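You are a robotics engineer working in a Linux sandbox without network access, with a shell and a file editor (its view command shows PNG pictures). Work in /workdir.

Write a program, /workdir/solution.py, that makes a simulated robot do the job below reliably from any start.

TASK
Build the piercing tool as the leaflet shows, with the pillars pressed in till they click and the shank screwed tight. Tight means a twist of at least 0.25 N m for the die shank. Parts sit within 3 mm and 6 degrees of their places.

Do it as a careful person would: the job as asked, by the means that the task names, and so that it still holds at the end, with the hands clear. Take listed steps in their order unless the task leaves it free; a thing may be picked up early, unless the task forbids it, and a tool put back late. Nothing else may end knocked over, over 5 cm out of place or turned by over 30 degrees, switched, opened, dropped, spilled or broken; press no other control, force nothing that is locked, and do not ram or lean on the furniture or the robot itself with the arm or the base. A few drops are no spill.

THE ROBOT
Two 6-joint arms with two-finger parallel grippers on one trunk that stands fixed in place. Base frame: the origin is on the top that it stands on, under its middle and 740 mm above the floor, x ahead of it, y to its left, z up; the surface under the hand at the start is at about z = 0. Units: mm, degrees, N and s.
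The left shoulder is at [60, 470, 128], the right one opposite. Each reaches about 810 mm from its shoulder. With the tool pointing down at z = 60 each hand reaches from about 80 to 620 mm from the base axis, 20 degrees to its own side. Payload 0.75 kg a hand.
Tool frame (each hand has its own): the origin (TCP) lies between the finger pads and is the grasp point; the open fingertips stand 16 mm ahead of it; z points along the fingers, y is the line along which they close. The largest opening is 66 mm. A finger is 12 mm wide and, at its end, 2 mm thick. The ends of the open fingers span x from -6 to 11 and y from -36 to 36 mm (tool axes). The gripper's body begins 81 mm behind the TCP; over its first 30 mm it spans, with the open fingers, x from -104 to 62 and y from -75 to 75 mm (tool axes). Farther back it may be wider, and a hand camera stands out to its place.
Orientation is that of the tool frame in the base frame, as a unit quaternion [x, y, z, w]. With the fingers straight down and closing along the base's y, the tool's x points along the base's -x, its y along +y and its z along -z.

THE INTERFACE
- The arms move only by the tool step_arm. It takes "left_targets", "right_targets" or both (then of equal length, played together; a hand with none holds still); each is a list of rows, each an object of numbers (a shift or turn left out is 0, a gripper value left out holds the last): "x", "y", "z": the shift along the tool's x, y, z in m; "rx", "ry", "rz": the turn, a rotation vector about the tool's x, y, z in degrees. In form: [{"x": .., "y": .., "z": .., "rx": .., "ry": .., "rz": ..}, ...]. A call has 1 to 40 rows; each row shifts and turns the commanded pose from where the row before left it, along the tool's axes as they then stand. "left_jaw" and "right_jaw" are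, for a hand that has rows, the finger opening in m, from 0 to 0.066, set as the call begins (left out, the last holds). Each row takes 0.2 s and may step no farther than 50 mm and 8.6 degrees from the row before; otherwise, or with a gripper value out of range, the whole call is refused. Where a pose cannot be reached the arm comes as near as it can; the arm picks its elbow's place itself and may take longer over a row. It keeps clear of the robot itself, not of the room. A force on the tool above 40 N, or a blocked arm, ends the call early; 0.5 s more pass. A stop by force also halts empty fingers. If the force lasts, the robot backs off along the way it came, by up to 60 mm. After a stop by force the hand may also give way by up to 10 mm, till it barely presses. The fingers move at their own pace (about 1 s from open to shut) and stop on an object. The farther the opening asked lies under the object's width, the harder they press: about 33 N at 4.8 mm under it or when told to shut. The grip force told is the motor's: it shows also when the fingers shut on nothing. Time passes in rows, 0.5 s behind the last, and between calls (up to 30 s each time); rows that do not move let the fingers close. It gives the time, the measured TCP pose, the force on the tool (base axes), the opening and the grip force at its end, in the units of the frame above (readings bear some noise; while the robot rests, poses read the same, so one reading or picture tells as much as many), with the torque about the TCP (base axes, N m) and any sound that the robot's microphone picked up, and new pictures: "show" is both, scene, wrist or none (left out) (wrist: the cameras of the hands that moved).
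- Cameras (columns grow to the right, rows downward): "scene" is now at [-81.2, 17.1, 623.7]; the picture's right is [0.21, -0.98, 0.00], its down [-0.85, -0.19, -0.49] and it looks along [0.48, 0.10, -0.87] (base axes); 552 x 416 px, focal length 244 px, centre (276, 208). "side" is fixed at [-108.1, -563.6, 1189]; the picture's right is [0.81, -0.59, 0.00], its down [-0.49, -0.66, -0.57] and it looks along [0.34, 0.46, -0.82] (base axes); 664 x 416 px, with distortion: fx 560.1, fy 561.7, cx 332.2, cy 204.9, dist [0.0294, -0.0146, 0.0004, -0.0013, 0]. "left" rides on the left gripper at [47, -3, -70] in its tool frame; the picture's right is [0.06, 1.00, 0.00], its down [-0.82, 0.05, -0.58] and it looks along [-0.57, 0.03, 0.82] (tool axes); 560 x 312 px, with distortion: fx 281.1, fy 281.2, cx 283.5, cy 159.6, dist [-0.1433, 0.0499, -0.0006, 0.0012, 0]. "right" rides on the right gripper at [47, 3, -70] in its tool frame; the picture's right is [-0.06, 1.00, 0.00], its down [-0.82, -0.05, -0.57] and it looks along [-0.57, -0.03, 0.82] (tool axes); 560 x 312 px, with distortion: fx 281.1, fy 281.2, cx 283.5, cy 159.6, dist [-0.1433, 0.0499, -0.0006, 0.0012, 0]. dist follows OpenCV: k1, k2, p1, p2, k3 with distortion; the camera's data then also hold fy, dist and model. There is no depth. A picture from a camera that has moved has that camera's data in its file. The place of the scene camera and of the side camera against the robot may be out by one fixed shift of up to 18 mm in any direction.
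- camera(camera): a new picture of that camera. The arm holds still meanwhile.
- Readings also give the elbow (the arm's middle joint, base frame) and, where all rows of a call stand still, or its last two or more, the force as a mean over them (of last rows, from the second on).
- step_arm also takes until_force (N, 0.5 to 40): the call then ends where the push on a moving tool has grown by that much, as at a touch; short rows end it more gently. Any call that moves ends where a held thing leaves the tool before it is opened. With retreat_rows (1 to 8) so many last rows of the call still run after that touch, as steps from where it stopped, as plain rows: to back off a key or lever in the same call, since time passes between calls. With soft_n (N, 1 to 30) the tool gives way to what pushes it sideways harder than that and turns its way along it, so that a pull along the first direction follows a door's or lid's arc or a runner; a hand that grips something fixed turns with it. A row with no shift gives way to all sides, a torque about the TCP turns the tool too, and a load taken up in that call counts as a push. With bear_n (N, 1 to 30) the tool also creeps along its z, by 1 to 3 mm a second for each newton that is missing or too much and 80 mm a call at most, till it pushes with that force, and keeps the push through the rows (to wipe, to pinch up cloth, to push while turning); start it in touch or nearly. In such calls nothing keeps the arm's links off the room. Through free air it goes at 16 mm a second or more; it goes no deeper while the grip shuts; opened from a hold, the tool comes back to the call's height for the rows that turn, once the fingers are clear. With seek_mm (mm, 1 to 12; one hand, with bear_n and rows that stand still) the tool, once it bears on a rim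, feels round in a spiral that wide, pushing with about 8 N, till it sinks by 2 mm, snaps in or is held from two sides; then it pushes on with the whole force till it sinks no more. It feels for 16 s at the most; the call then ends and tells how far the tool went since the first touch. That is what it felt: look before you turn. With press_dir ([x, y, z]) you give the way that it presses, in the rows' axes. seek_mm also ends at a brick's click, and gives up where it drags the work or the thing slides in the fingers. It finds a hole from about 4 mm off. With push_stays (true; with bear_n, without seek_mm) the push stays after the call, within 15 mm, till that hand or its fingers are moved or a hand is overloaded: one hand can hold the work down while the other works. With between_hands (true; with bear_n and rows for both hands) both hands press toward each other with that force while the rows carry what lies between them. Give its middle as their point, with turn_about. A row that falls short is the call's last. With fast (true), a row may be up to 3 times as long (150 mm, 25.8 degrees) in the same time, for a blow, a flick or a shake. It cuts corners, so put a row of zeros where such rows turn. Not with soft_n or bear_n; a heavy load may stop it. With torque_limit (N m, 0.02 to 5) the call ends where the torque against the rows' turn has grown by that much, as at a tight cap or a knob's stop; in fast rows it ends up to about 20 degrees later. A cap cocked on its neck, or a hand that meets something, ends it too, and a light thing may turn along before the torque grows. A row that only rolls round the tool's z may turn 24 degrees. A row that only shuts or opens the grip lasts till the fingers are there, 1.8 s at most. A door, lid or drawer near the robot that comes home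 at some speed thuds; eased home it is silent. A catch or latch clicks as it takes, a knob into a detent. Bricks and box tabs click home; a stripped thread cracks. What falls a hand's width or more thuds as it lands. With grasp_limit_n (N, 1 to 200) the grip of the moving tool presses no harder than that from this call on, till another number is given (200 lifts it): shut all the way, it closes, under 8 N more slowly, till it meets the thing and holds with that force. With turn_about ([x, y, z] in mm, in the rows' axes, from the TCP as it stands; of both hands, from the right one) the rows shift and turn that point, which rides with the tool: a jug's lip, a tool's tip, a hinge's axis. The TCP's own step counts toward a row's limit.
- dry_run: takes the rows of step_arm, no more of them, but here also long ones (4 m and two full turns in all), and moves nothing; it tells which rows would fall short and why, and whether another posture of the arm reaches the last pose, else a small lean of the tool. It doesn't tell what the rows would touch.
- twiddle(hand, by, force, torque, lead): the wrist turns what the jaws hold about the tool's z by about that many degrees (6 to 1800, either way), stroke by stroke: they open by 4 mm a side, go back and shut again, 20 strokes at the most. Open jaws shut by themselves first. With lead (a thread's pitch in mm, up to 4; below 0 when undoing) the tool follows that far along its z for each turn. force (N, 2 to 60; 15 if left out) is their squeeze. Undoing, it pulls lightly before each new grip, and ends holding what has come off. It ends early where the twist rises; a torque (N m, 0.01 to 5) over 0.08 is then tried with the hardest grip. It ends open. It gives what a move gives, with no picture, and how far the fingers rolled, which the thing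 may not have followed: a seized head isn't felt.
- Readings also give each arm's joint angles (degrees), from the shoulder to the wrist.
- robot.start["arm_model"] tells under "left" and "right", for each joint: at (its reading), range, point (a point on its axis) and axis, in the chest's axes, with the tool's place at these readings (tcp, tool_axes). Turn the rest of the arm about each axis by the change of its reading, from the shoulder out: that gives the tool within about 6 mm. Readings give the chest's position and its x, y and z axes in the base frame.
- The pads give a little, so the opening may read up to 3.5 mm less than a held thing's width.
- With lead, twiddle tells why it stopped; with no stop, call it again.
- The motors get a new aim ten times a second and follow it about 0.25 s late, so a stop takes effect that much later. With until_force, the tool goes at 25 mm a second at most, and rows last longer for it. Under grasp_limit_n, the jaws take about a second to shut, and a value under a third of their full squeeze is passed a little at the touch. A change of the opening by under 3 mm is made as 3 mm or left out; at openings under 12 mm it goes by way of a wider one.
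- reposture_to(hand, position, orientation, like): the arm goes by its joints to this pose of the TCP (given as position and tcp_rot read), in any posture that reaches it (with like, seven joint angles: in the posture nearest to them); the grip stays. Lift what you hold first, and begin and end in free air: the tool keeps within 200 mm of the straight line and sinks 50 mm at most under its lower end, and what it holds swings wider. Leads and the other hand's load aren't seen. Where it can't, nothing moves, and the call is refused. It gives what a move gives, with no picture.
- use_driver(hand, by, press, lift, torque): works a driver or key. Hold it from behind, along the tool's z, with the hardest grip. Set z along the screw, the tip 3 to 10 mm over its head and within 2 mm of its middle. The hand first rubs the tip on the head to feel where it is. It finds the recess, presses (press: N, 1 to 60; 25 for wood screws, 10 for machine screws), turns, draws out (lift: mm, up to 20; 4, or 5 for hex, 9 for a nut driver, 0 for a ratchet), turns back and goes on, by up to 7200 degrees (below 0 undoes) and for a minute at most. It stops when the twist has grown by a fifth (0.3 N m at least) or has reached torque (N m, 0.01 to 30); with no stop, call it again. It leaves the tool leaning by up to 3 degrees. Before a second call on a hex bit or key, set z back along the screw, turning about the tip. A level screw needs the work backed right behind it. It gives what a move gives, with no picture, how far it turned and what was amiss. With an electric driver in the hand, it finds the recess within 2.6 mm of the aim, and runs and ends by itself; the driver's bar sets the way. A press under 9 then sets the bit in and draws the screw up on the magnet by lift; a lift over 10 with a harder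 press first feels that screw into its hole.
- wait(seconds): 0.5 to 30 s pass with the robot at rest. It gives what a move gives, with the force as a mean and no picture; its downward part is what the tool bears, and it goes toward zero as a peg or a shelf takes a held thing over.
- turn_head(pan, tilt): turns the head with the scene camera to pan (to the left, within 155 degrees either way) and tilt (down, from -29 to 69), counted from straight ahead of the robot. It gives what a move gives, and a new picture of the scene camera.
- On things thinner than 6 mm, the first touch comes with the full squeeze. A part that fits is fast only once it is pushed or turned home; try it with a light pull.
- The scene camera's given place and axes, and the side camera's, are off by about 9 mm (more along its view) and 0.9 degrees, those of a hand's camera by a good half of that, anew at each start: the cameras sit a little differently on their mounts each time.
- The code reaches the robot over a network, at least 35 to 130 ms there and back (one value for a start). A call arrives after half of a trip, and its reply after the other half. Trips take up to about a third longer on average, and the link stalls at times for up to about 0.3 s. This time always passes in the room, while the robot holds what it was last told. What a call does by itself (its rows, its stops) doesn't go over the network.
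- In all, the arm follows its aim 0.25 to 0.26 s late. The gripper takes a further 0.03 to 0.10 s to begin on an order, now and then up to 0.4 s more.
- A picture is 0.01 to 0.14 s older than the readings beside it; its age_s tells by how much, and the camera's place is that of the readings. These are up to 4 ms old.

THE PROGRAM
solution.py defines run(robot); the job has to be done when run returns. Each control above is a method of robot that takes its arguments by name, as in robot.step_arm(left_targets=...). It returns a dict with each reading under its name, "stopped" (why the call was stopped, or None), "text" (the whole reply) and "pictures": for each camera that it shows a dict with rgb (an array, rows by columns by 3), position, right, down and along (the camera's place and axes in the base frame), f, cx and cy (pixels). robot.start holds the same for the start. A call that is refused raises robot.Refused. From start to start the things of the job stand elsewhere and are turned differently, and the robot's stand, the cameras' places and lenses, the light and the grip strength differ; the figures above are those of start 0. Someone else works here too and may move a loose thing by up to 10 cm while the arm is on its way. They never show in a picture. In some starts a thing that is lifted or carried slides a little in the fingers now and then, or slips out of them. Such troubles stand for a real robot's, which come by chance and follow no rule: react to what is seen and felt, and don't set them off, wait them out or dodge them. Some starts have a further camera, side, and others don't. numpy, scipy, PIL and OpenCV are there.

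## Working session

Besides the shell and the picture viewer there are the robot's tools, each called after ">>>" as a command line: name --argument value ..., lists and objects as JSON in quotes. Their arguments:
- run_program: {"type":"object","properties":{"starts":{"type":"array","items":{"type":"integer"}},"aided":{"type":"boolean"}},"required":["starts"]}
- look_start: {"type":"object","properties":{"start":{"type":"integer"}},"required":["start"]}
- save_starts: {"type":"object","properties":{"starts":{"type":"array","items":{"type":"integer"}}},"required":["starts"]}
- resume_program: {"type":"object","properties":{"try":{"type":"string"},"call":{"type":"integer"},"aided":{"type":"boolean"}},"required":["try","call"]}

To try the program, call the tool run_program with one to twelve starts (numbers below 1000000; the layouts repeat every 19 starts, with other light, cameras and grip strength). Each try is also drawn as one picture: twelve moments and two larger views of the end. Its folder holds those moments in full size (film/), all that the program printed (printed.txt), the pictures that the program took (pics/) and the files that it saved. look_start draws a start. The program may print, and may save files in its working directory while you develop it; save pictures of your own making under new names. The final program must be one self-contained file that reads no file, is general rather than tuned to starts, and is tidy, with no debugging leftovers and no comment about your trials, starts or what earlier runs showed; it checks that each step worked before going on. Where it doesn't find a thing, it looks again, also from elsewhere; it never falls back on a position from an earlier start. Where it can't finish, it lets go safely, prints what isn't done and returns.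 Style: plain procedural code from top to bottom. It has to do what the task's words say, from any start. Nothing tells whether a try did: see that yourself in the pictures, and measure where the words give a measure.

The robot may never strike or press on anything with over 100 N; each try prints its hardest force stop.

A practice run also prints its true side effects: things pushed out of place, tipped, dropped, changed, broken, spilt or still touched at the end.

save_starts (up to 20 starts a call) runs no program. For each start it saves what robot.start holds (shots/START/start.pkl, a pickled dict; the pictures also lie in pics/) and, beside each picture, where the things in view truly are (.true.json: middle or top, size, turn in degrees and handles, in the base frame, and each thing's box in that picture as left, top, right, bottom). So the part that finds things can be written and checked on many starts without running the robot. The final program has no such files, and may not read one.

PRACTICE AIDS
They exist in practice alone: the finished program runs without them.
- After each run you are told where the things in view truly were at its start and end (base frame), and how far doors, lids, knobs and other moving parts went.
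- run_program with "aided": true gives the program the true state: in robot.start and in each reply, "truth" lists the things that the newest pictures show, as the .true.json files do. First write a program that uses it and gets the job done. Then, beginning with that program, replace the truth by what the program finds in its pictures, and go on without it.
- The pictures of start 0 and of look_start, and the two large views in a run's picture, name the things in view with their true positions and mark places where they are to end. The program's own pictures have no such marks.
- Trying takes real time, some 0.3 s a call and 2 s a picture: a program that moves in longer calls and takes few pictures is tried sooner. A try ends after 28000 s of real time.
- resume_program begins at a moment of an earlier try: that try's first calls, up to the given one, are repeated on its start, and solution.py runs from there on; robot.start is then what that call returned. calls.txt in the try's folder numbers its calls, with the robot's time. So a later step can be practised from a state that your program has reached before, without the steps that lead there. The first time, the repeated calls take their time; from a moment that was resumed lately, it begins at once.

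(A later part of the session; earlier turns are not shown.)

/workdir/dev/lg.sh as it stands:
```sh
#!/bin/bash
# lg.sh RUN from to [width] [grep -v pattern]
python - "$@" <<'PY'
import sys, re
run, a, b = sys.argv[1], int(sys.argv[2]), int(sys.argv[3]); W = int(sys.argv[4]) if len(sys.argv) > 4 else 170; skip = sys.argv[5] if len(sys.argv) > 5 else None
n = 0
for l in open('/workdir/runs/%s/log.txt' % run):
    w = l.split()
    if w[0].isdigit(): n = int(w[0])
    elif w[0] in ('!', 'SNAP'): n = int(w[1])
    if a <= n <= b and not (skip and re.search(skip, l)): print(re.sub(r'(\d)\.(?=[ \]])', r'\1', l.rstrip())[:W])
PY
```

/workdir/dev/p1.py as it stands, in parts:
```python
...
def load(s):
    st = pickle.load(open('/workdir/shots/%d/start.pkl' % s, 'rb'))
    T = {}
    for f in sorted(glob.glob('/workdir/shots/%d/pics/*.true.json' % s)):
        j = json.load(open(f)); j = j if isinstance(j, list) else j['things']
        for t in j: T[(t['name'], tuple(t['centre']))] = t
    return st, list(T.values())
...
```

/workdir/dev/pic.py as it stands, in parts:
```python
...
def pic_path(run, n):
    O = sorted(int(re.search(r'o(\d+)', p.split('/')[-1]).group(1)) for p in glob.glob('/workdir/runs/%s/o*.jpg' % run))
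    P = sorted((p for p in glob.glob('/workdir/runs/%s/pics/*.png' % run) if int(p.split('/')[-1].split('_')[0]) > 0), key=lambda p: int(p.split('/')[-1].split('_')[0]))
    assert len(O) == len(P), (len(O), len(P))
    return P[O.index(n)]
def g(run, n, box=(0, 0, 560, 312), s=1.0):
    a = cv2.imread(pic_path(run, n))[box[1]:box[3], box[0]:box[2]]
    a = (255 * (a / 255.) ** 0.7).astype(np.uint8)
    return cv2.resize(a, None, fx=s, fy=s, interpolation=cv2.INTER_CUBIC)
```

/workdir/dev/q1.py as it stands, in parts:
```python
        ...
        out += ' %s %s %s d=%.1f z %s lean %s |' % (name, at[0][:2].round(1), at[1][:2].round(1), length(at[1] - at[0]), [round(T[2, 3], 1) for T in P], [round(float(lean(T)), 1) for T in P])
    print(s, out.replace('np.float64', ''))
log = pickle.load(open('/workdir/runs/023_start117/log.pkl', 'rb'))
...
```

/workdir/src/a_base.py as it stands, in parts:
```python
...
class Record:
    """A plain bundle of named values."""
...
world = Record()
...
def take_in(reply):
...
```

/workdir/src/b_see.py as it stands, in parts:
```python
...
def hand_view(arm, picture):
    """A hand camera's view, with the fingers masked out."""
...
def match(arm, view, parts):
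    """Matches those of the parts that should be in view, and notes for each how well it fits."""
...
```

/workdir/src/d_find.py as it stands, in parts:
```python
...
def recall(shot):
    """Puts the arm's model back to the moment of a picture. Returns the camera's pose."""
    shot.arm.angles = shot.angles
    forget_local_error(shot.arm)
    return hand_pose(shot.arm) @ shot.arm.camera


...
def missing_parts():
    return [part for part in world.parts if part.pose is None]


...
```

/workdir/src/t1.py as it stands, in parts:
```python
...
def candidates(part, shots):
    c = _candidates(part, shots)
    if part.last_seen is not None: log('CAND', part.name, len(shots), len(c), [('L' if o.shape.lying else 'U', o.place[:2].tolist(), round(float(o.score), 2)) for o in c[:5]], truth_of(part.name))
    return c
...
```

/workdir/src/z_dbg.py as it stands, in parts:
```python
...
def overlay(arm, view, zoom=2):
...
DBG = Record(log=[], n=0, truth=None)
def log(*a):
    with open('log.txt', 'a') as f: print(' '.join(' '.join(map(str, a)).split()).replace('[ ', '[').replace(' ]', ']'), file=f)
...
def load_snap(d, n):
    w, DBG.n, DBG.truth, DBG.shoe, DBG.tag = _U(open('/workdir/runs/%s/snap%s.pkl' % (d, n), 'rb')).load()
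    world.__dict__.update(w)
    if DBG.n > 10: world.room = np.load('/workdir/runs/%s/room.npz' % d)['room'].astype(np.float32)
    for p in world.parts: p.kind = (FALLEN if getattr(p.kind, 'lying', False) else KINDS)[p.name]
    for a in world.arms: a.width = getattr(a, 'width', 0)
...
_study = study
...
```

>>> run_program --starts '[96,102]' --aided true

```text
start 96: the program ran to its end; ended at 1732 s after 555 calls; force stops 0; side effects: none; picture: runs/024_start96/film.png
truly, at the start (base frame, mm): die shoe middle [346.0, 1.0, 12.0], turned -88.0 degrees; die block middle [161.0, 123.0, 8.0], turned -164.0 degrees; stripper bridge middle [225.0, 262.0, 9.0], turned -165.0 degrees; punch plate middle [166.0, -123.0, 17.0], turned 11.0 degrees; dowel pin middle [423.0, -127.0, 31.0], turned -90.0 degrees; die button middle [517.0, 290.0, 11.0], turned -136.0 degrees; die spring middle [353.0, 234.0, 20.0], turned 152.0 degrees; pillar bush middle [492.0, -2.0, 12.0], turned 127.0 degrees; piercing punch middle [278.0, -115.0, 19.0], turned 3.0 degrees; dowel pin middle [423.0, -173.0, 31.0], turned -90.0 degrees; die button middle [322.0, 187.0, 11.0], turned -76.0 degrees; die spring middle [444.0, 284.0, 20.0], turned -63.0 degrees; pillar bush middle [339.0, -286.0, 12.0], turned 162.0 degrees; piercing punch middle [317.0, -199.0, 19.0], turned -150.0 degrees; die shank middle [263.0, 413.0, 21.0], turned -102.0 degrees; guide pillar middle [471.0, -127.0, 56.0], turned -90.0 degrees
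truly, at the end (base frame, mm): die shoe middle [346.0, 1.0, 12.0], turned -88.0 degrees; die block middle [161.0, 123.0, 8.0], turned -164.0 degrees; stripper bridge middle [225.0, 262.0, 9.0], turned -165.0 degrees; punch plate middle [166.0, -123.0, 17.0], turned 11.0 degrees; dowel pin middle [423.0, -127.0, 31.0], turned -90.0 degrees; die button middle [126.0, -44.0, 8.0], turned 135.0 degrees; die spring middle [353.0, 234.0, 20.0], turned 152.0 degrees; pillar bush middle [146.0, 42.0, 12.0], turned -66.0 degrees; piercing punch middle [278.0, -115.0, 19.0], turned 3.0 degrees; dowel pin middle [86.0, -2.0, 25.0], turned 97.0 degrees; die button middle [322.0, 187.0, 11.0], turned -76.0 degrees; die spring middle [445.0, 286.0, 20.0], turned -65.0 degrees; pillar bush middle [339.0, -286.0, 12.0], turned 162.0 degrees; piercing punch middle [189.0, 66.0, 5.0], turned -147.0 degrees; die shank middle [196.0, 40.0, 18.0], turned -137.0 degrees; guide pillar middle [471.0, -127.0, 56.0], turned -90.0 degrees

start 102: the program ran to its end; ended at 1033 s after 381 calls; force stops 0; side effects: none; picture: runs/024_start102/film.png
truly, at the start (base frame, mm): die shoe middle [381.0, 56.0, 12.0], turned -78.0 degrees; die block middle [346.0, 390.0, 8.0], turned 86.0 degrees; stripper bridge middle [161.0, 140.0, 9.0], turned -154.0 degrees; punch plate middle [153.0, 20.0, 17.0], turned 30.0 degrees; dowel pin middle [427.0, -146.0, 31.0], turned -92.0 degrees; die button middle [218.0, -175.0, 11.0], turned -83.0 degrees; die spring middle [416.0, 222.0, 20.0], turned -110.0 degrees; pillar bush middle [294.0, -233.0, 12.0], turned -164.0 degrees; piercing punch middle [356.0, -78.0, 19.0], turned 165.0 degrees; dowel pin middle [426.0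, -192.0, 31.0], turned -92.0 degrees; die button middle [473.0, -262.0, 11.0], turned 80.0 degrees; die spring middle [474.0, 417.0, 20.0], turned 39.0 degrees; pillar bush middle [272.0, -121.0, 12.0], turned -22.0 degrees; piercing punch middle [403.0, -329.0, 19.0], turned -28.0 degrees; die shank middle [188.0, 341.0, 21.0], turned -147.0 degrees; guide pillar middle [475.0, -148.0, 56.0], turned -92.0 degrees
truly, at the end (base frame, mm): die shoe middle [381.0, 56.0, 12.0], turned -78.0 degrees; die block middle [346.0, 390.0, 8.0], turned 86.0 degrees; stripper bridge middle [161.0, 140.0, 9.0], turned -154.0 degrees; punch plate middle [153.0, 20.0, 17.0], turned 30.0 degrees; dowel pin middle [150.0, -59.0, 25.0], turned 49.0 degrees; die button middle [88.0, 163.0, 8.0], turned 88.0 degrees; die spring middle [416.0, 222.0, 20.0], turned -110.0 degrees; pillar bush middle [294.0, -233.0, 12.0], turned -164.0 degrees; piercing punch middle [291.0, 56.0, 5.0], turned -178.0 degrees; dowel pin middle [423.0, -192.0, 31.0], turned -93.0 degrees; die spring middle [489.0, 473.0, 15.0], turned -16.0 degrees; pillar bush middle [272.0, -121.0, 12.0], turned -22.0 degrees; piercing punch middle [403.0, -329.0, 19.0], turned -28.0 degrees; die shank middle [131.0, 69.0, 18.0], turned 54.0 degrees; guide pillar middle [473.0, -149.0, 56.0], turned -93.0 degrees; guide pillar middle [273.0, -41.0, 50.0], turned 131.0 degrees
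```

```bash
cd /workdir; for r in 024_start96 024_start102; do echo == $r; grep -E "^(====|TROUBLE|RESULT|CAND|FAILED|FORGET|FIND .* [1-5] )" runs/$r/log.txt | sed -e 's/array//g; s/\.0\b//g; s/np.float64//g' | cut -c1-250; done | head -120
```

```text
== 024_start96
==== drop dowel
FORGET dowel [169. -1. 46.] [([423, -127, 31], [6, 56], 0, -90), ([204, -21, 5], [-1, 11], 90, -118)]
CAND dowel 3 40 [('L', [207, -24], 0.6), ('L', [207, -18], 0.59), ('L', [207, -21], 0.58), ('L', [0, 9], 0.4), ('U', [30, 54], 0.39)] [([423, -127, 31], [6, 56], 0, -90), ([204, -21, 5], [-1, 11], 90, -118)]
CAND dowel 4 26 [('L', [210, -21], 0.64), ('L', [204, -18], 0.64), ('L', [207, -18], 0.63), ('L', [189, 231], 0.56), ('L', [156, 159], 0.4)] [([423, -127, 31], [6, 56], 0, -90), ([204, -21, 5], [-1, 11], 90, -118)]
FIND dowel 4 (True, ([213., -23.]), (-28))
==== stand dowel right 4.677684323961298 4.303156887674868 3.8969479043975723
TROUBLE the dowel does not show where it was
==== stand dowel right 4.708186358335531 4.554585416188914 3.8654600305891114
TROUBLE the dowel does not show where it was
==== stand dowel right 4.724139903484891 4.521151786806199 3.8787996656243804
RESULT dowel [([427., -128., 6.]), ([89., -2., 0.])] [([423, -127, 31], [6, 56], 0, -90), ([86, -2, 25], [0, 50], 0, 97)]
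==== drop button
FORGET button [150. 0. 46.] [([135, -6, 8], [-2, 18], 90, -52), ([322, 187, 11], [0, 22], 0, -76)]
CAND button 3 11 [('L', [138, -12], 0.69), ('L', [150, 0], 0.68), ('L', [36, -48], 0.38), ('L', [549, 0], 0.34), ('U', [33, -60], 0.23)] [([135, -6, 8], [-2, 18], 90, -52), ([322, 187, 11], [0, 22], 0, -76)]
CAND button 4 8 [('L', [150, 6], 0.65), ('L', [141, 0], 0.65), ('L', [138, -3], 0.64), ('L', [138, -12], 0.64), ('U', [144, -3], 0.18)] [([135, -6, 8], [-2, 18], 90, -52), ([322, 187, 11], [0, 22], 0, -76)]
FIND button 4 (True, ([136., -8.]), (-141))
==== stand button left inf 3.1686506430228127 3.882973429719948
==== stand button right 3.875402424940987 3.11168305841026 3.865543357324566
TROUBLE the right hand has no free way
==== stand button right 3.875402424940987 3.11168305841026 3.865543357324566
TROUBLE the right hand has no free way
==== stand button right 3.875402424940987 3.11168305841026 3.865543357324566
TROUBLE the right hand has no free way
RESULT button [([130., -41., -0.]), ([325., 188., -0.])] [([126, -44, 8], [0, 16], 90, 135), ([322, 187, 11], [0, 22], 0, -76)]
==== drop pillar
FORGET pillar [248. 1. 45.] [([471, -127, 56], [6, 106], 0, -90)]
CAND pillar 3 45 [('L', [279, 15], 0.54), ('L', [282, -12], 0.43), ('L', [597, 75], 0.38), ('L', [582, 42], 0.28), ('U', [582, 78], 0.25)] [([471, -127, 56], [6, 106], 0, -90)]
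CAND pillar 4 21 [('L', [279, 15], 0.45), ('L', [276, -24], 0.38), ('L', [276, -15], 0.35), ('L', [276, -6], 0.22), ('L', [261, 9], 0.22)] [([471, -127, 56], [6, 106], 0, -90)]
FIND pillar 4 None
CAND pillar 4 31 [('L', [285, 12], 0.47), ('L', [276, 18], 0.41), ('L', [282, -12], 0.35), ('L', [279, 27], 0.33), ('L', [267, 15], 0.31)] [([471, -127, 56], [6, 106], 0, -90)]
FIND pillar 4 None
CAND pillar 3 107 [('L', [669, -204], 0.46), ('L', [555, 111], 0.35), ('L', [630, 63], 0.33), ('U', [582, 150], 0.3), ('L', [594, 81], 0.28)] [([471, -127, 56], [6, 106], 0, -90)]
FIND pillar 3 None
CAND pillar 3 91 [('L', [672, -264], 0.5), ('L', [558, 99], 0.41), ('L', [612, 84], 0.35), ('U', [537, 0], 0.34), ('L', [606, 60], 0.31)] [([471, -127, 56], [6, 106], 0, -90)]
FIND pillar 3 None
CAND pillar 16 120 [('L', [282, 12], 0.55), ('L', [414, -435], 0.45), ('L', [0, 21], 0.43), ('L', [534, -531], 0.35), ('L', [552, 192], 0.33)] [([471, -127, 56], [6, 106], 0, -90)]
CAND pillar 4 24 [('L', [282, 12], 0.48), ('L', [276, -24], 0.35), ('L', [285, -9], 0.23), ('L', [276, -15], 0.23), ('L', [258, 9], 0.2)] [([471, -127, 56], [6, 106], 0, -90)]
FIND pillar 4 None
CAND pillar 4 120 [('L', [393, -594], 0.5), ('L', [549, -147], 0.44), ('L', [348, -594], 0.44), ('U', [567, -411], 0.41), ('L', [414, -435], 0.38)] [([471, -127, 56], [6, 106], 0, -90)]
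FIND pillar 4 None
CAND pillar 4 120 [('L', [342, -633], 0.5), ('L', [660, -558], 0.5), ('L', [411, -459], 0.5), ('L', [417, -495], 0.5), ('U', [270, -258], 0.5)] [([471, -127, 56], [6, 106], 0, -90)]
FIND pillar 4 None
CAND pillar 4 120 [('L', [387, -591], 0.38), ('U', [510, -615], 0.38), ('U', [351, -555], 0.38), ('L', [681, -588], 0.36), ('L', [687, -525], 0.36)] [([471, -127, 56], [6, 106], 0, -90)]
FIND pillar 4 None
CAND pillar 16 120 [('L', [279, 15], 0.51), ('L', [414, -435], 0.42), ('L', [555, -135], 0.37), ('L', [555, 108], 0.34), ('L', [555, 192], 0.34)] [([471, -127, 56], [6, 106], 0, -90)]
CAND pillar 4 14 [('L', [279, 15], 0.46), ('L', [276, -15], 0.37), ('L', [276, -24], 0.36), ('L', [261, 9], 0.21), ('L', [276, -6], 0.2)] [([471, -127, 56], [6, 106], 0, -90)]
FIND pillar 4 None
CAND pillar 4 120 [('L', [552, -144], 0.5), ('L', [666, -597], 0.44), ('L', [348, -591], 0.39), ('L', [609, -567], 0.38), ('L', [354, -549], 0.37)] [([471, -127, 56], [6, 106], 0, -90)]
FIND pillar 4 None
CAND pillar 4 111 [('U', [471, -465], 0.4), ('U', [507, -450], 0.35), ('L', [654, 207], 0.3), ('L', [555, 147], 0.29), ('L', [555, -135], 0.28)] [([471, -127, 56], [6, 106], 0, -90)]
FIND pillar 4 None
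CAND pillar 4 120 [('L', [282, -12], 0.5), ('L', [567, -204], 0.49), ('L', [579, -240], 0.43), ('L', [555, 189], 0.33), ('L', [555, 108], 0.32)] [([471, -127, 56], [6, 106], 0, -90)]
FIND pillar 4 None
CAND pillar 16 120 [('L', [276, -12], 0.45), ('L', [555, -132], 0.44), ('U', [507, -630], 0.44), ('L', [627, 552], 0.41), ('U', [399, -402], 0.4)] [([471, -127, 56], [6, 106], 0, -90)]
CAND pillar 4 27 [('L', [285, 12], 0.48), ('L', [276, 18], 0.42), ('L', [276, 24], 0.36), ('L', [276, -12], 0.35), ('L', [264, 9], 0.3)] [([471, -127, 56], [6, 106], 0, -90)]
FIND pillar 4 None
CAND pillar 4 110 [('U', [402, -489], 0.5), ('L', [555, -132], 0.41), ('L', [387, -537], 0.35), ('L', [555, -78], 0.35), ('L', [552, 126], 0.33)] [([471, -127, 56], [6, 106], 0, -90)]
FIND pillar 4 None
CAND pillar 4 120 [('L', [405, -414], 0.46), ('U', [507, -630], 0.36), ('L', [645, -489], 0.34), ('U', [342, -471], 0.32), ('L', [555, -441], 0.32)] [([471, -127, 56], [6, 106], 0, -90)]
FIND pillar 4 None
CAND pillar 4 43 [('L', [381, 558], 0.47), ('L', [378, 558], 0.44), ('U', [684, 579], 0.41), ('L', [540, 600], 0.35), ('U', [684, 597], 0.29)] [([471, -127, 56], [6, 106], 0, -90)]
FIND pillar 4 None
TROUBLE the pillar is nowhere to be seen
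RESULT pillar [([475., -127., 6.]), None] [([471, -127, 56], [6, 106], 0, -90)]
==== drop spring
FORGET spring [447. 283. 96.] [([353, 234, 20], [0, 40], 0, 152), ([445, 286, 20], [0, 40], 0, -65)]
TROUBLE outer the spring is not where it was
==== drop bush
FORGET bush [148. 24. 47.] [([146, 42, 12], [0, 23], 0, -66), ([339, -286, 12], [0, 23], 0, 162)]
CAND spring 3 3 [('U', [438, 288], 0.88), ('L', [453, 285], 0.66), ('L', [444, 288], 0.61)] [([353, 234, 20], [0, 40], 0, 152), ([445, 286, 20], [0, 40], 0, -65)]
CAND spring 4 9 [('U', [432, 294], 0.92), ('U', [429, 285], 0.92), ('U', [438, 288], 0.92), ('U', [438, 303], 0.92), ('L', [462, 270], 0.47)] [([353, 234, 20], [0, 40], 0, 152), ([445, 286, 20], [0, 40], 0, -65)]
FIND spring 4 (False, ([448., 288.]), (0))
CAND bush 3 4 [('U', [153, 33], 0.68), ('U', [150, 54], 0.63), ('L', [150, 48], 0.53), ('L', [150, 36], 0.51)] [([146, 42, 12], [0, 23], 0, -66), ([339, -286, 12], [0, 23], 0, 162)]
CAND bush 4 6 [('U', [147, 39], 0.8), ('U', [147, 45], 0.79), ('L', [147, 45], 0.42), ('L', [150, 45], 0.4), ('L', [150, 36], 0.4)] [([146, 42, 12], [0, 23], 0, -66), ([339, -286, 12], [0, 23], 0, 162)]
FIND bush 4 (False, ([149., 43.]), (180))
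RESULT bush [([343., -287., 0.]), ([149., 43., 0.])] [([146, 42, 12], [0, 23], 0, -66), ([339, -286, 12], [0, 23], 0, 162)]
==== drop punch
FORGET punch [129. -0. 46.] [([278, -115, 19], [0, 38], 0, 3), ([154, 4, 6], [-5, 16], 85, 99)]
CAND punch 3 6 [('L', [162, 0], 0.72), ('L', [156, 3], 0.71), ('L', [171, 9], 0.62), ('U', [171, 21], 0.22), ('U', [165, -12], 0.2)] [([278, -115, 19], [0, 38], 0, 3), ([154, 4, 6], [-5, 16], 85, 99)]
CAND punch 4 8 [('L', [156, 6], 0.82), ('L', [159, 6], 0.81), ('L', [159, 6], 0.62), ('U', [165, 24], 0.21), ('U', [156, 21], 0.21)] [([278, -115, 19], [0, 38], 0, 3), ([154, 4, 6], [-5, 16], 85, 99)]
FIND punch 4 (True, ([171., 8.]), (17))
==== stand punch left 4.076699306091376 4.23110304157254 3.9245616148811333
RESULT punch [([209., 42., -0.]), ([281., -115., 0.])] [([278, -115, 19], [0, 38], 0, 3), ([206, 41, 19], [0, 38], 0, -177)]
==== drop shank
FORGET shank [185. -24. 50.] [([196, 40, 18], [-14, 49], 108, -137)]
CAND shank 3 19 [('L', [192, 27], 0.82), ('L', [189, 51], 0.81), ('L', [0, 15], 0.37), ('L', [30, 18], 0.24), ('L', [183, 36], 0.24)] [([196, 40, 18], [-14, 49], 108, -137)]
CAND shank 4 12 [('L', [201, 21], 0.69), ('L', [198, 21], 0.69), ('L', [192, 27], 0.68), ('L', [0, 15], 0.38), ('L', [258, 3], 0.25)] [([196, 40, 18], [-14, 49], 108, -137)]
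FIND shank 4 (True, ([204., 42.]), (13))
==== stand shank left inf 1.015633196262753 inf
TROUBLE no hand can take the shank where it lies
FORGET punch [209. 42. -0.] [([278, -115, 19], [0, 38], 0, 3), ([189, 66, 5], [-5, 16], 85, -147)]
CAND punch 3 4 [('L', [189, 69], 0.76), ('L', [186, 72], 0.72), ('U', [183, 87], 0.38), ('U', [183, 84], 0.23)] [([278, -115, 19], [0, 38], 0, 3), ([189, 66, 5], [-5, 16], 85, -147)]
CAND punch 4 6 [('L', [186, 72], 0.81), ('L', [186, 72], 0.8), ('L', [189, 72], 0.79), ('U', [192, 87], 0.22), ('U', [174, 81], 0.22)] [([278, -115, 19], [0, 38], 0, 3), ([189, 66, 5], [-5, 16], 85, -147)]
FIND punch 4 (True, ([183., 78.]), (127))
==== stand shank left inf 2.368305280285587 inf
TROUBLE no hand can take the shank where it lies
==== stand shank left inf 2.368305280285587 inf
TROUBLE no hand can take the shank where it lies
==== stand shank left inf 2.368305280285587 inf
TROUBLE no hand can take the shank where it lies
RESULT shank [([204., 42., -0.])] [([196, 40, 18], [-14, 49], 108, -137)]
== 024_start102
==== drop dowel
FORGET dowel [232. -21. 46.] [([247, -47, 5], [-2, 12], 90, 27), ([426, -192, 31], [6, 56], 0, -92)]
CAND dowel 3 7 [('L', [246, -45], 0.71), ('L', [246, -48], 0.69), ('L', [249, -54], 0.63), ('U', [249, -42], 0.34), ('U', [246, -45], 0.3)] [([247, -47, 5], [-2, 12], 90, 27), ([426, -192, 31], [6, 56], 0, -92)]
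CAND dowel 4 6 [('L', [246, -45], 0.7), ('L', [249, -48], 0.7), ('L', [246, -45], 0.68), ('U', [234, -45], 0.2), ('U', [231, -57], 0.12)] [([247, -47, 5], [-2, 12], 90, 27), ([426, -192, 31], [6, 56], 0, -92)]
FIND dowel 4 (True, ([243., -42.]), (117))
==== stand dowel right 4.051700283151185 4.157706867293859 3.8290581497765337
RESULT dowel [([149., -60., 0.]), ([425., -194., 6.])] [([150, -59, 25], [0, 50], 180, 49), ([426, -192, 31], [6, 56], 0, -92)]
==== drop button
FORGET button [72. 59. 44.] [([95, 94, 8], [-1, 18], 90, -81)]
CAND button 3 15 [('L', [93, 93], 0.7), ('L', [93, 90], 0.67), ('L', [93, 90], 0.66), ('L', [30, -36], 0.54), ('L', [27, -54], 0.5)] [([95, 94, 8], [-1, 18], 90, -81)]
CAND button 4 36 [('L', [138, 168], 0.58), ('L', [90, 162], 0.55), ('L', [84, 162], 0.54), ('L', [87, 159], 0.5), ('L', [15, -129], 0.48)] [([88, 163, 8], [-3, 19], 90, 88)]
FIND button 4 (True, ([145., 157.]), (122))
==== stand button left inf inf inf
TROUBLE no hand can take the button where it lies
==== stand button left inf inf inf
TROUBLE no hand can take the button where it lies
==== stand button left inf inf inf
```

```bash
cd /workdir; cat > dev/ev.sh <<'EOF'
#!/bin/bash
# events of a run, with call numbers
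python - "$@" <<'PY'
import sys, re
run = sys.argv[1]; a = int(sys.argv[2]) if len(sys.argv) > 2 else 0; b = int(sys.argv[3]) if len(sys.argv) > 3 else 9999; n = 0; last = ''
for l in open('/workdir/runs/%s/log.txt' % run):
    w = l.split()
    if w[0].isdigit(): n = int(w[0]); continue
    if not a <= n <= b or n < 38: continue
    if w[0] in ('====', 'TROUBLE', 'RESULT', 'CAND', 'FAILED', 'FORGET', 'FIND', 'DOUBT', 'seat', 'pressed', 'SHOE'):
        l = re.sub(r'array|np.float64|[(),\']', '', l.strip()); l = re.sub(r'\.0\b|\.(?=[ \]])', '', l); l = re.sub(r'(\.\d\d)\d+', r'\1', l)
        if w[0] == 'CAND': l = ' '.join(l.split()[:16])
        if l != last: print(n, l[:150])
        last = l
PY
EOF
chmod +x dev/ev.sh; dev/ev.sh 024_start102 115; dev/ev.sh 024_start96 40 175 | cut -c1-70; cat dev/mont.py
```

```text
115 ==== stand button left inf inf inf
115 TROUBLE no hand can take the button where it lies
117 ==== stand button left inf inf inf
117 TROUBLE no hand can take the button where it lies
119 ==== stand button left inf inf inf
119 TROUBLE no hand can take the button where it lies
119 RESULT button [[145 157 0] [473 -265 -0]] [[88 163 8] [-3 19] 90 88]
119 ==== drop pillar
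132 FORGET pillar [192 -40 43] [[473 -149 56] [6 106] 0 -93 [187 -108 9] [-1 19] 90 -6]
142 CAND pillar 3 5 [L [186 -108] 0.68 L [186 -108] 0.68 L [186 -117] 0.68
148 CAND pillar 4 4 [L [189 -105] 0.66 L [186 -108] 0.65 L [186 -105] 0.65
148 FIND pillar 4 True [186 -114] -96
148 ==== stand pillar left inf 2.05 2.83
166 ==== stand pillar right 2.83 2.08 2.83
184 RESULT pillar [[475 -149 6] [271 -41 -0]] [[473 -149 56] [6 106] 0 -93 [273 -41 50] [0 100] 0 131]
184 ==== drop spring
200 FORGET spring [475 410 98] [[416 222 20] [0 40] 0 -110 [489 473 15] [-6 36] 90 -16]
200 TROUBLE outer the spring is not where it was
202 ==== drop bush
209 TROUBLE outer the bush does not show where it was
211 ==== drop punch
222 FORGET punch [209 -20 41] [[213 -18 6] [-5 16] 85 -150 [403 -329 19] [0 38] 0 -28]
224 DOUBT bush
235 CAND spring 3 5 [L [489 477] 0.73 L [486 471] 0.72 U [480 465] 0.48
241 CAND spring 4 9 [L [489 474] 0.78 L [489 477] 0.77 L [489 477] 0.76
241 FIND spring 4 True [487 470] -106
248 CAND punch 3 6 [L [213 -21] 0.85 L [213 -21] 0.84 L [213 -21] 0.79
254 CAND punch 4 6 [L [213 -21] 0.84 L [216 -27] 0.84 L [213 -21] 0.84
254 FIND punch 4 True [219 -33] -63
254 ==== stand punch left inf 4.57 3.95
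265 FORGET punch [219 -32 13] [[215 -19 5] [-5 16] 85 -150 [403 -329 19] [0 38] 0 -28]
265 TROUBLE the punch is not where it was
274 CAND punch 3 8 [L [216 -24] 0.82 L [213 -21] 0.82 L [213 -18] 0.74
280 CAND punch 4 8 [L [213 -21] 0.84 L [216 -24] 0.83 L [213 -21] 0.82
280 FIND punch 4 True [220 -34] -64
280 ==== stand punch left inf 4.57 4.12
291 TROUBLE the left hand has no free way
302 ==== stand punch left inf 4.14 4.04
315 TROUBLE the right hand has no free way
326 ==== stand punch left inf 4.14 4.03
337 TROUBLE the right hand has no free way
350 RESULT punch [[402 -331 0] [290 41 -0]] [[291 56 5] [-5 16] 85 -178 [403 -329 19] [0 38] 0 -28]
350 ==== drop shank
363 FORGET shank [72 80 46] [[131 69 18] [-11 47] 108 54]
371 CAND shank 3 7 [L [135 72] 0.78 L [132 66] 0.77 L [0 -3] 0.27
377 CAND shank 4 7 [L [132 69] 0.75 L [129 66] 0.75 L [135 69] 0.75
377 FIND shank 4 True [133 72] 47
377 ==== stand shank left inf 3.87 inf
377 TROUBLE no hand can take the shank where it lies
379 ==== stand shank left inf 3.87 inf
379 TROUBLE no hand can take the shank where it lies
381 ==== stand shank left inf 3.87 inf
381 TROUBLE no hand can take the shank where it lies
381 ==== stand shank left inf 3.87 inf
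381 TROUBLE no hand can take the shank where it lies
381 RESULT shank [[133 72 0]] [[131 69 18] [-11 47] 108 54]
48 FORGET dowel [169 -1 46] [[423 -127 31] [6 56] 0 -90 [204 -21 5] [-
58 CAND dowel 3 40 [L [207 -24] 0.6 L [207 -18] 0.59 L [207 -21] 0.58
64 CAND dowel 4 26 [L [210 -21] 0.64 L [204 -18] 0.64 L [207 -18] 0.63
64 FIND dowel 4 True [213 -23] -28
64 ==== stand dowel right 4.67 4.30 3.89
66 TROUBLE the dowel does not show where it was
68 DOUBT dowel
72 ==== stand dowel right 4.70 4.55 3.86
76 TROUBLE the dowel does not show where it was
78 DOUBT dowel
82 ==== stand dowel right 4.72 4.52 3.87
100 RESULT dowel [[427 -128 6] [89 -2 0]] [[423 -127 31] [6 56] 0 -90 
100 ==== drop button
116 FORGET button [150 0 46] [[135 -6 8] [-2 18] 90 -52 [322 187 11] [
126 CAND button 3 11 [L [138 -12] 0.69 L [150 0] 0.68 L [36 -48] 0.38
133 CAND button 4 8 [L [150 6] 0.65 L [141 0] 0.65 L [138 -3] 0.64
133 FIND button 4 True [136 -8] -141
133 ==== stand button left inf 3.16 3.88
151 ==== stand button right 3.87 3.11 3.86
151 TROUBLE the right hand has no free way
153 ==== stand button right 3.87 3.11 3.86
153 TROUBLE the right hand has no free way
155 ==== stand button right 3.87 3.11 3.86
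155 TROUBLE the right hand has no free way
157 RESULT button [[130 -41 -0] [325 188 -0]] [[126 -44 8] [0 16] 90 1
157 ==== drop pillar
168 FORGET pillar [248 1 45] [[471 -127 56] [6 106] 0 -90]
import sys, cv2, numpy as np, glob
# usage: mont.py RUN out cols crop(x0,y0,x1,y1|all) n...
run, out, cols, crop = sys.argv[1:5]; cols = int(cols)
ims = []
for n in sys.argv[5:]:
    im = cv2.imread('/workdir/runs/%s/o%04d.jpg' % (run, int(n)))
    if crop != 'all':
        x0, y0, x1, y1 = map(int, crop.split(',')); im = im[y0:y1, x0:x1].copy()
        s = 1400 / cols / im.shape[1]; im = cv2.resize(im, None, fx=s, fy=s, interpolation=cv2.INTER_CUBIC)
        cv2.putText(im, n, (5, 20), 0, 0.7, (0, 255, 255), 2)
    ims.append(im)
while len(ims) % cols: ims.append(0 * ims[0])
cv2.imwrite('/workdir/v/%s.png' % out, np.vstack([np.hstack(ims[i:i + cols]) for i in range(0, len(ims), cols)]))
```

```bash
cd /workdir; python - <<'EOF'
import cv2, numpy as np, glob, os
def m(run, ns):
    fs = sorted(glob.glob('/workdir/runs/%s/o*.jpg' % run)); have = [int(os.path.basename(f)[1:5]) for f in fs]
    return [cv2.resize(cv2.imread(fs[int(np.argmin([abs(h - n) for h in have]))]), (560, 312)) for n in ns]
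ims = m('024_start96', [66, 76, 86, 88, 180, 184]) + m('024_start102', [110, 114, 209, 258, 261, 265])
cv2.imwrite('v/a.png', np.vstack([np.hstack(ims[i:i + 3]) for i in range(0, 12, 3)]))
EOF
dev/lg.sh 024_start102 184 210 150 | cut -c1-150; dev/lg.sh 024_start102 255 266 150 | cut -c1-130
```

```text
184 LOOK r [0.3 -0.1 -0 -0.1 -0 0.2] shoe:0.95/1.4/0.5 rack:0.92/0.5/1.7 bush:0.69/0.5/1.5 bush:0.82/0.3/1.0 punch:0.82/0.2/0.5 punch:0.85/0.3/0.5 pil
SNAP 184 pillar
RESULT pillar [array([475., -149., 6]), array([271., -41., -0])] [([473.0, -149.0, 56.0], [6.0, 106.0], 0, -93.0), ([273.0, -41.0, 50.0], [0.0, 100.0]
==== drop spring
185 r n30 [321 -427 262] miss [1.7 3.1 1.8] F [2 0 1] w 27.1
186 l n12 [476 417 99] miss [-1.6 0.1 -1.1] F [-3 0 -1] w 66.0
187 LOOK l [0.1 0.1 1.6 0.1 0.1 0] spring:0.90/2.3/1.4
188 l n4 [477 416 69] miss [-0.6 -0.6 -0.5] F [0 0 1] w 44.0
189 LOOK l [0.1 -0.1 0.1 -0 0 -0] spring:0.89/1.0/0.5
190 l n7 [478 416 38] miss [0.8 -0.7 0.4] F [-0 1 2] w 44.0
191 LOOK l [-0.1 0 -0.1 0 0 0] spring:0.84/1.3/0.5
192 l n5 [478 416 32] miss [1.2 -0.6 0.3] F [0 -1 1] w 44.0
193 l n2 [477 416 30] miss [-0.6 -0.8 -1] F [2 0 -1] w 44.0
194 l n2 [479 416 34] miss [1.9 -0.6 2.1] F [-1 -0 -1] w 44.0
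195 l n2 [477 416 31] miss [0.1 -0.7 -0.3] F [3 -1 -1] w 44.0
197 l n6 [480 416 44] miss [2.1 -0 -0.5] F [-0 1 -3] w 30.1 push -1.0
198 LOOK l [0 0 -0 0 0 0] err [666.2 -339.8 -0.3] z 13 tilt 0/0.5 spring:0.87/3.1/1.1
! 199 step_arm {'stopped': 'stopped in row 9 (left hand): the held thing left the tool; the commanded pose is now the measured one', 'heard': 'thud'}
200 l n45 [478 409 129] miss [325 409.3 66.3] F [-1 -0 -1] w 0.0
FORGET spring [475 410 98] [([416.0, 222.0, 20.0], [0.0, 40.0], 0, -110.0), ([489.0, 473.0, 15.0], [-6.0, 36.0], 90, -16.0)]
TROUBLE outer the spring is not where it was
202 l n7 [479 410 170] miss [0.4 0.2 1] F [1 -1 -1] w 7.9
==== drop bush
203 l n10 [321 429 260] miss [1.2 -0.7 0.4] F [2 0 2] w 7.9
204 r n16 [296 -233 82] miss [0.1 0.2 -1.8] F [0 -0 1] w 65.1
205 LOOK r [-0.7 -2 -0.3 0.1 -0 -0.3] shoe:1.00/1.5/0.5 rack:0.95/0.7/4.4 bush:0.44/0.8/1.1 punch:0.06/0.7/0.5 punch:0.79/0.3/1.2 dowel:0.89/0.4/0.9
206 r n4 [298 -232 52] miss [1.1 -0.3 -0.2] F [0 -1 1] w 39.2
207 LOOK r [0.1 -0 -0.1 0 0.1 0.2] rack:1.00/0.9/1.9 bush:0.45/0.8/1.1 punch:0.41/0.4/0.4
208 r n5 [297 -232 29] miss [0.6 0.2 0.6] F [0 -1 1] w 39.2
209 LOOK r [0.1 0 -0.2 0 -0 0.1] rack:1.00/0.9/1.2 bush:0.36/1.0/0.7
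TROUBLE outer the bush does not show where it was
255 r n22 [318 -427 262] miss [-1.2 3.6 1.7] F [0 0 -1] w 66.0
256 l n27 [209 -18 74] miss [-1.3 -2.4 0.3] F [1 -0 1] w 52.8
257 LOOK l [-0.1 0.2 -1 -0.1 -0.2 -0.3] rack:0.99/1.4/2.1 bush:0.84/0.4/1.9 bush:0.85/0.3/1.3 button:0.62/0.3/0.6 punch:0.80/0.2/0
258 l n4 [216 -27 44] miss [0.4 0.4 0.5] F [-4 -0 0] w 26.8
259 LOOK l [-0.1 0 0.1 -0 0 0.1] rack:1.00/0.8/0.9 bush:0.81/0.4/1.3 bush:0.86/0.3/1.1 punch:0.92/0.3/0.7 punch:0.87/1.0/0.4 dowel
260 l n5 [219 -31 24] miss [-0.1 1.1 -0.5] F [-4 -0 1] w 26.8
261 LOOK l [0.1 -0 0 -0 0 0.1] rack:1.00/0.7/0.6 bush:0.76/0.5/1.1 bush:0.86/0.3/0.2 punch:0.86/0.3/0.5 punch:0.82/1.1/0.5 dowel:0
262 l n4 [220 -33 19] miss [0.4 0.8 0.5] F [-3 0 2] w 26.8
! 264 step_arm {'stopped': 'stopped in row 7 (left hand): the held thing left the tool; the commanded pose is now the measured one
265 l n6 [220 -33 32] miss [0.1 -0 0.1] F [-3 0 0] w 0.0 push -1.0
FORGET punch [219 -32 13] [([215.0, -19.0, 5.0], [-5.0, 16.0], 85, -150.0), ([403.0, -329.0, 19.0], [0.0, 38.0], 0, -28.0)]
TROUBLE the punch is not where it was
```

View /workdir/v/a.png

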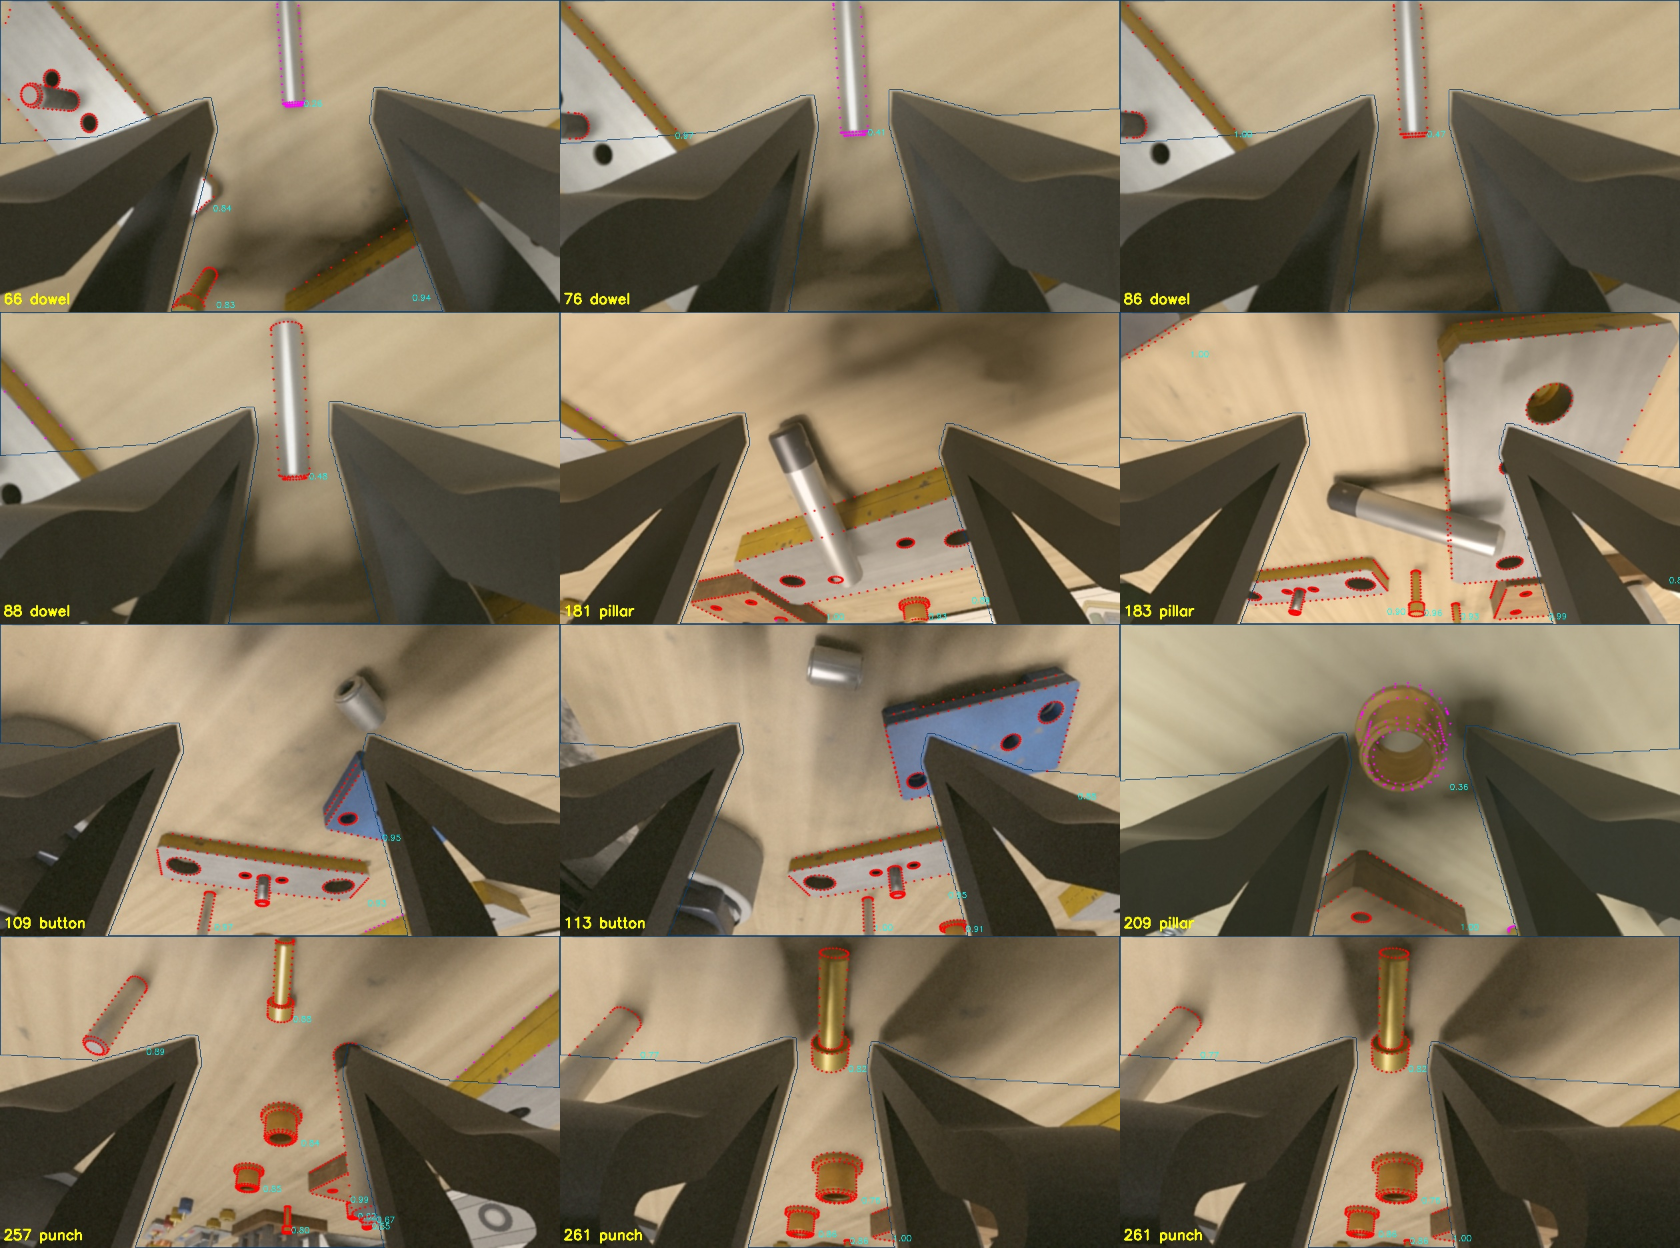

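```bash
cd /workdir; cat dev/pic.py; cat > dev/s7.py <<'EOF'
"""offline re-search from a snapshot: shots(run, snap, calls)"""
import sys, json, glob, pickle, time
exec(''.join(open('/workdir/src/%s.py' % f).read() for f in 'a_base b_see c_move d_plan d_find e_hands f_job z_dbg'.split()))
exec(open('/workdir/dev/pic.py').read())
def picture(f):
    j = json.load(open(f[:-4] + '.json')); j['rgb'] = cv2.imread(f)[:, :, ::-1].copy(); return j
def shots_of(run, snap, last):
    load_snap(run, snap); L = pickle.load(open('/workdir/runs/%s/log.pkl' % run, 'rb')); out = []
    for e in L:
        if snap < e['n'] <= last and e['kw'].get('show'):
            take_in(e['r']); f = pic_path(run, e['n']); arm = world.arms['right' in f.split('/')[-1]]
            view = hand_view(arm, picture(f)); _study(arm, view); out.append(Record(arm=arm, view=view, angles=arm.angles, n=e['n'])); DBG.truth = e['r'].get('truth')
    return out
def show(part, shots, name):
    ims = []
    for s in shots:
        recall(s); match(s.arm, s.view, [part]); ims.append(overlay(s.arm, s.view, 1.25))
    while len(ims) % 2: ims.append(0 * ims[0])
    cv2.imwrite('/workdir/v/%s.png' % name, np.vstack([np.hstack(ims[i:i + 2]) for i in range(0, len(ims), 2)]))
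EOF
cat > /tmp/t.py <<'EOF'
exec(open('/workdir/dev/s7.py').read())
import cProfile, pstats
shots = shots_of('024_start102', 101, 115) if 0 else None
print(sorted(int(f.split('snap')[1][:-4]) for f in glob.glob('/workdir/runs/024_start102/snap*')))
print(sorted(int(f.split('snap')[1][:-4]) for f in glob.glob('/workdir/runs/024_start96/snap*')))
shots = shots_of('024_start96', 169, 185); print([s.n for s in shots])
part = missing_parts()[0]
cProfile.run('c = candidates(part, shots[:3])', '/tmp/prof'); pstats.Stats('/tmp/prof').sort_stats('cumtime').print_stats(14)
EOF
python /tmp/t.py | cut -c1-130
```

```text
import glob, re, cv2, numpy as np
def pic_path(run, n):
    O = sorted(int(re.search(r'o(\d+)', p.split('/')[-1]).group(1)) for p in glob.glob('/workdir/runs/%s/o*.jpg' % run))
    P = sorted((p for p in glob.glob('/workdir/runs/%s/pics/*.png' % run) if int(p.split('/')[-1].split('_')[0]) > 0), key=lambda p: int(p.split('/')[-1].split('_')[0]))
    assert len(O) == len(P), (len(O), len(P))
    return P[O.index(n)]
def g(run, n, box=(0, 0, 560, 312), s=1.0):
    a = cv2.imread(pic_path(run, n))[box[1]:box[3], box[0]:box[2]]
    a = (255 * (a / 255.) ** 0.7).astype(np.uint8)
    return cv2.resize(a, None, fx=s, fy=s, interpolation=cv2.INTER_CUBIC)
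[54, 85, 99, 115, 117, 119, 134, 166, 184, 224, 267, 302, 326, 365, 379, 381]
[50, 68, 78, 100, 118, 151, 153, 155, 170, 417, 459, 493, 508, 524, 551, 553]Traceback (most recent call last):
  File "/tmp/t.py", line 6, in <module>
    shots = shots_of('024_start96', 169, 185); print([s.n for s in shots])
  File "<string>", line 8, in shots_of
  File "<string>", line 2055, in load_snap
FileNotFoundError: [Errno 2] No such file or directory: '/workdir/runs/024_start96/snap169.pkl'
```

```bash
cd /workdir; sed -i 's/169, 185/170, 186/' /tmp/t.py; python /tmp/t.py | cut -c1-130 | tail -22; python - <<'EOF'
exec(open('/workdir/dev/pic.py').read())
a = [g('024_start102', 113, (230, 0, 330, 75), 4.5), g('024_start102', 109, (310, 40, 410, 115), 4.5), g('024_start96', 183, (190, 160, 290, 235), 4.5)]
b = [g('024_start96', n, (230, 20, 330, 95), 4.5) for n in (129, 131, 133)]
cv2.imwrite('/workdir/v/a.png', np.vstack([np.hstack(a), np.hstack(b)]))
EOF
```

```text
         1977017 function calls (1963938 primitive calls) in 3.608 seconds

   Ordered by: cumulative time
   List reduced from 259 to 14 due to restriction <14>

   ncalls  tottime  percall  cumtime  percall filename:lineno(function)
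        1    0.000    0.000    3.608    3.608 {built-in method builtins.exec}
        1    0.000    0.000    3.608    3.608 <string>:1(<module>)
        1    0.001    0.001    3.608    3.608 <string>:1241(candidates)
       61    0.005    0.000    2.879    0.047 <string>:1201(try_place)
       75    0.006    0.000    2.039    0.027 <string>:672(match)
  384/256    0.021    0.000    1.521    0.006 <string>:297(slope_of)
       67    0.003    0.000    1.133    0.017 <string>:584(fit_part)
     4118    0.052    0.000    1.062    0.000 <string>:226(hand_pose)
        6    0.005    0.001    0.718    0.120 <string>:1174(sightings)
       62    0.148    0.002    0.583    0.009 <string>:550(rough_fit)
       63    0.518    0.008    0.518    0.008 {filter2D}
     3712    0.117    0.000    0.496    0.000 <string>:54(between)
    12354    0.047    0.000    0.440    0.000 <string>:220(sag)
     4118    0.064    0.000    0.402    0.000 <string>:184(forward)

Traceback (most recent call last):
  File "<stdin>", line 3, in <module>
  File "<string>", line 8, in g
  File "<string>", line 6, in pic_path
ValueError: 129 is not in list
```

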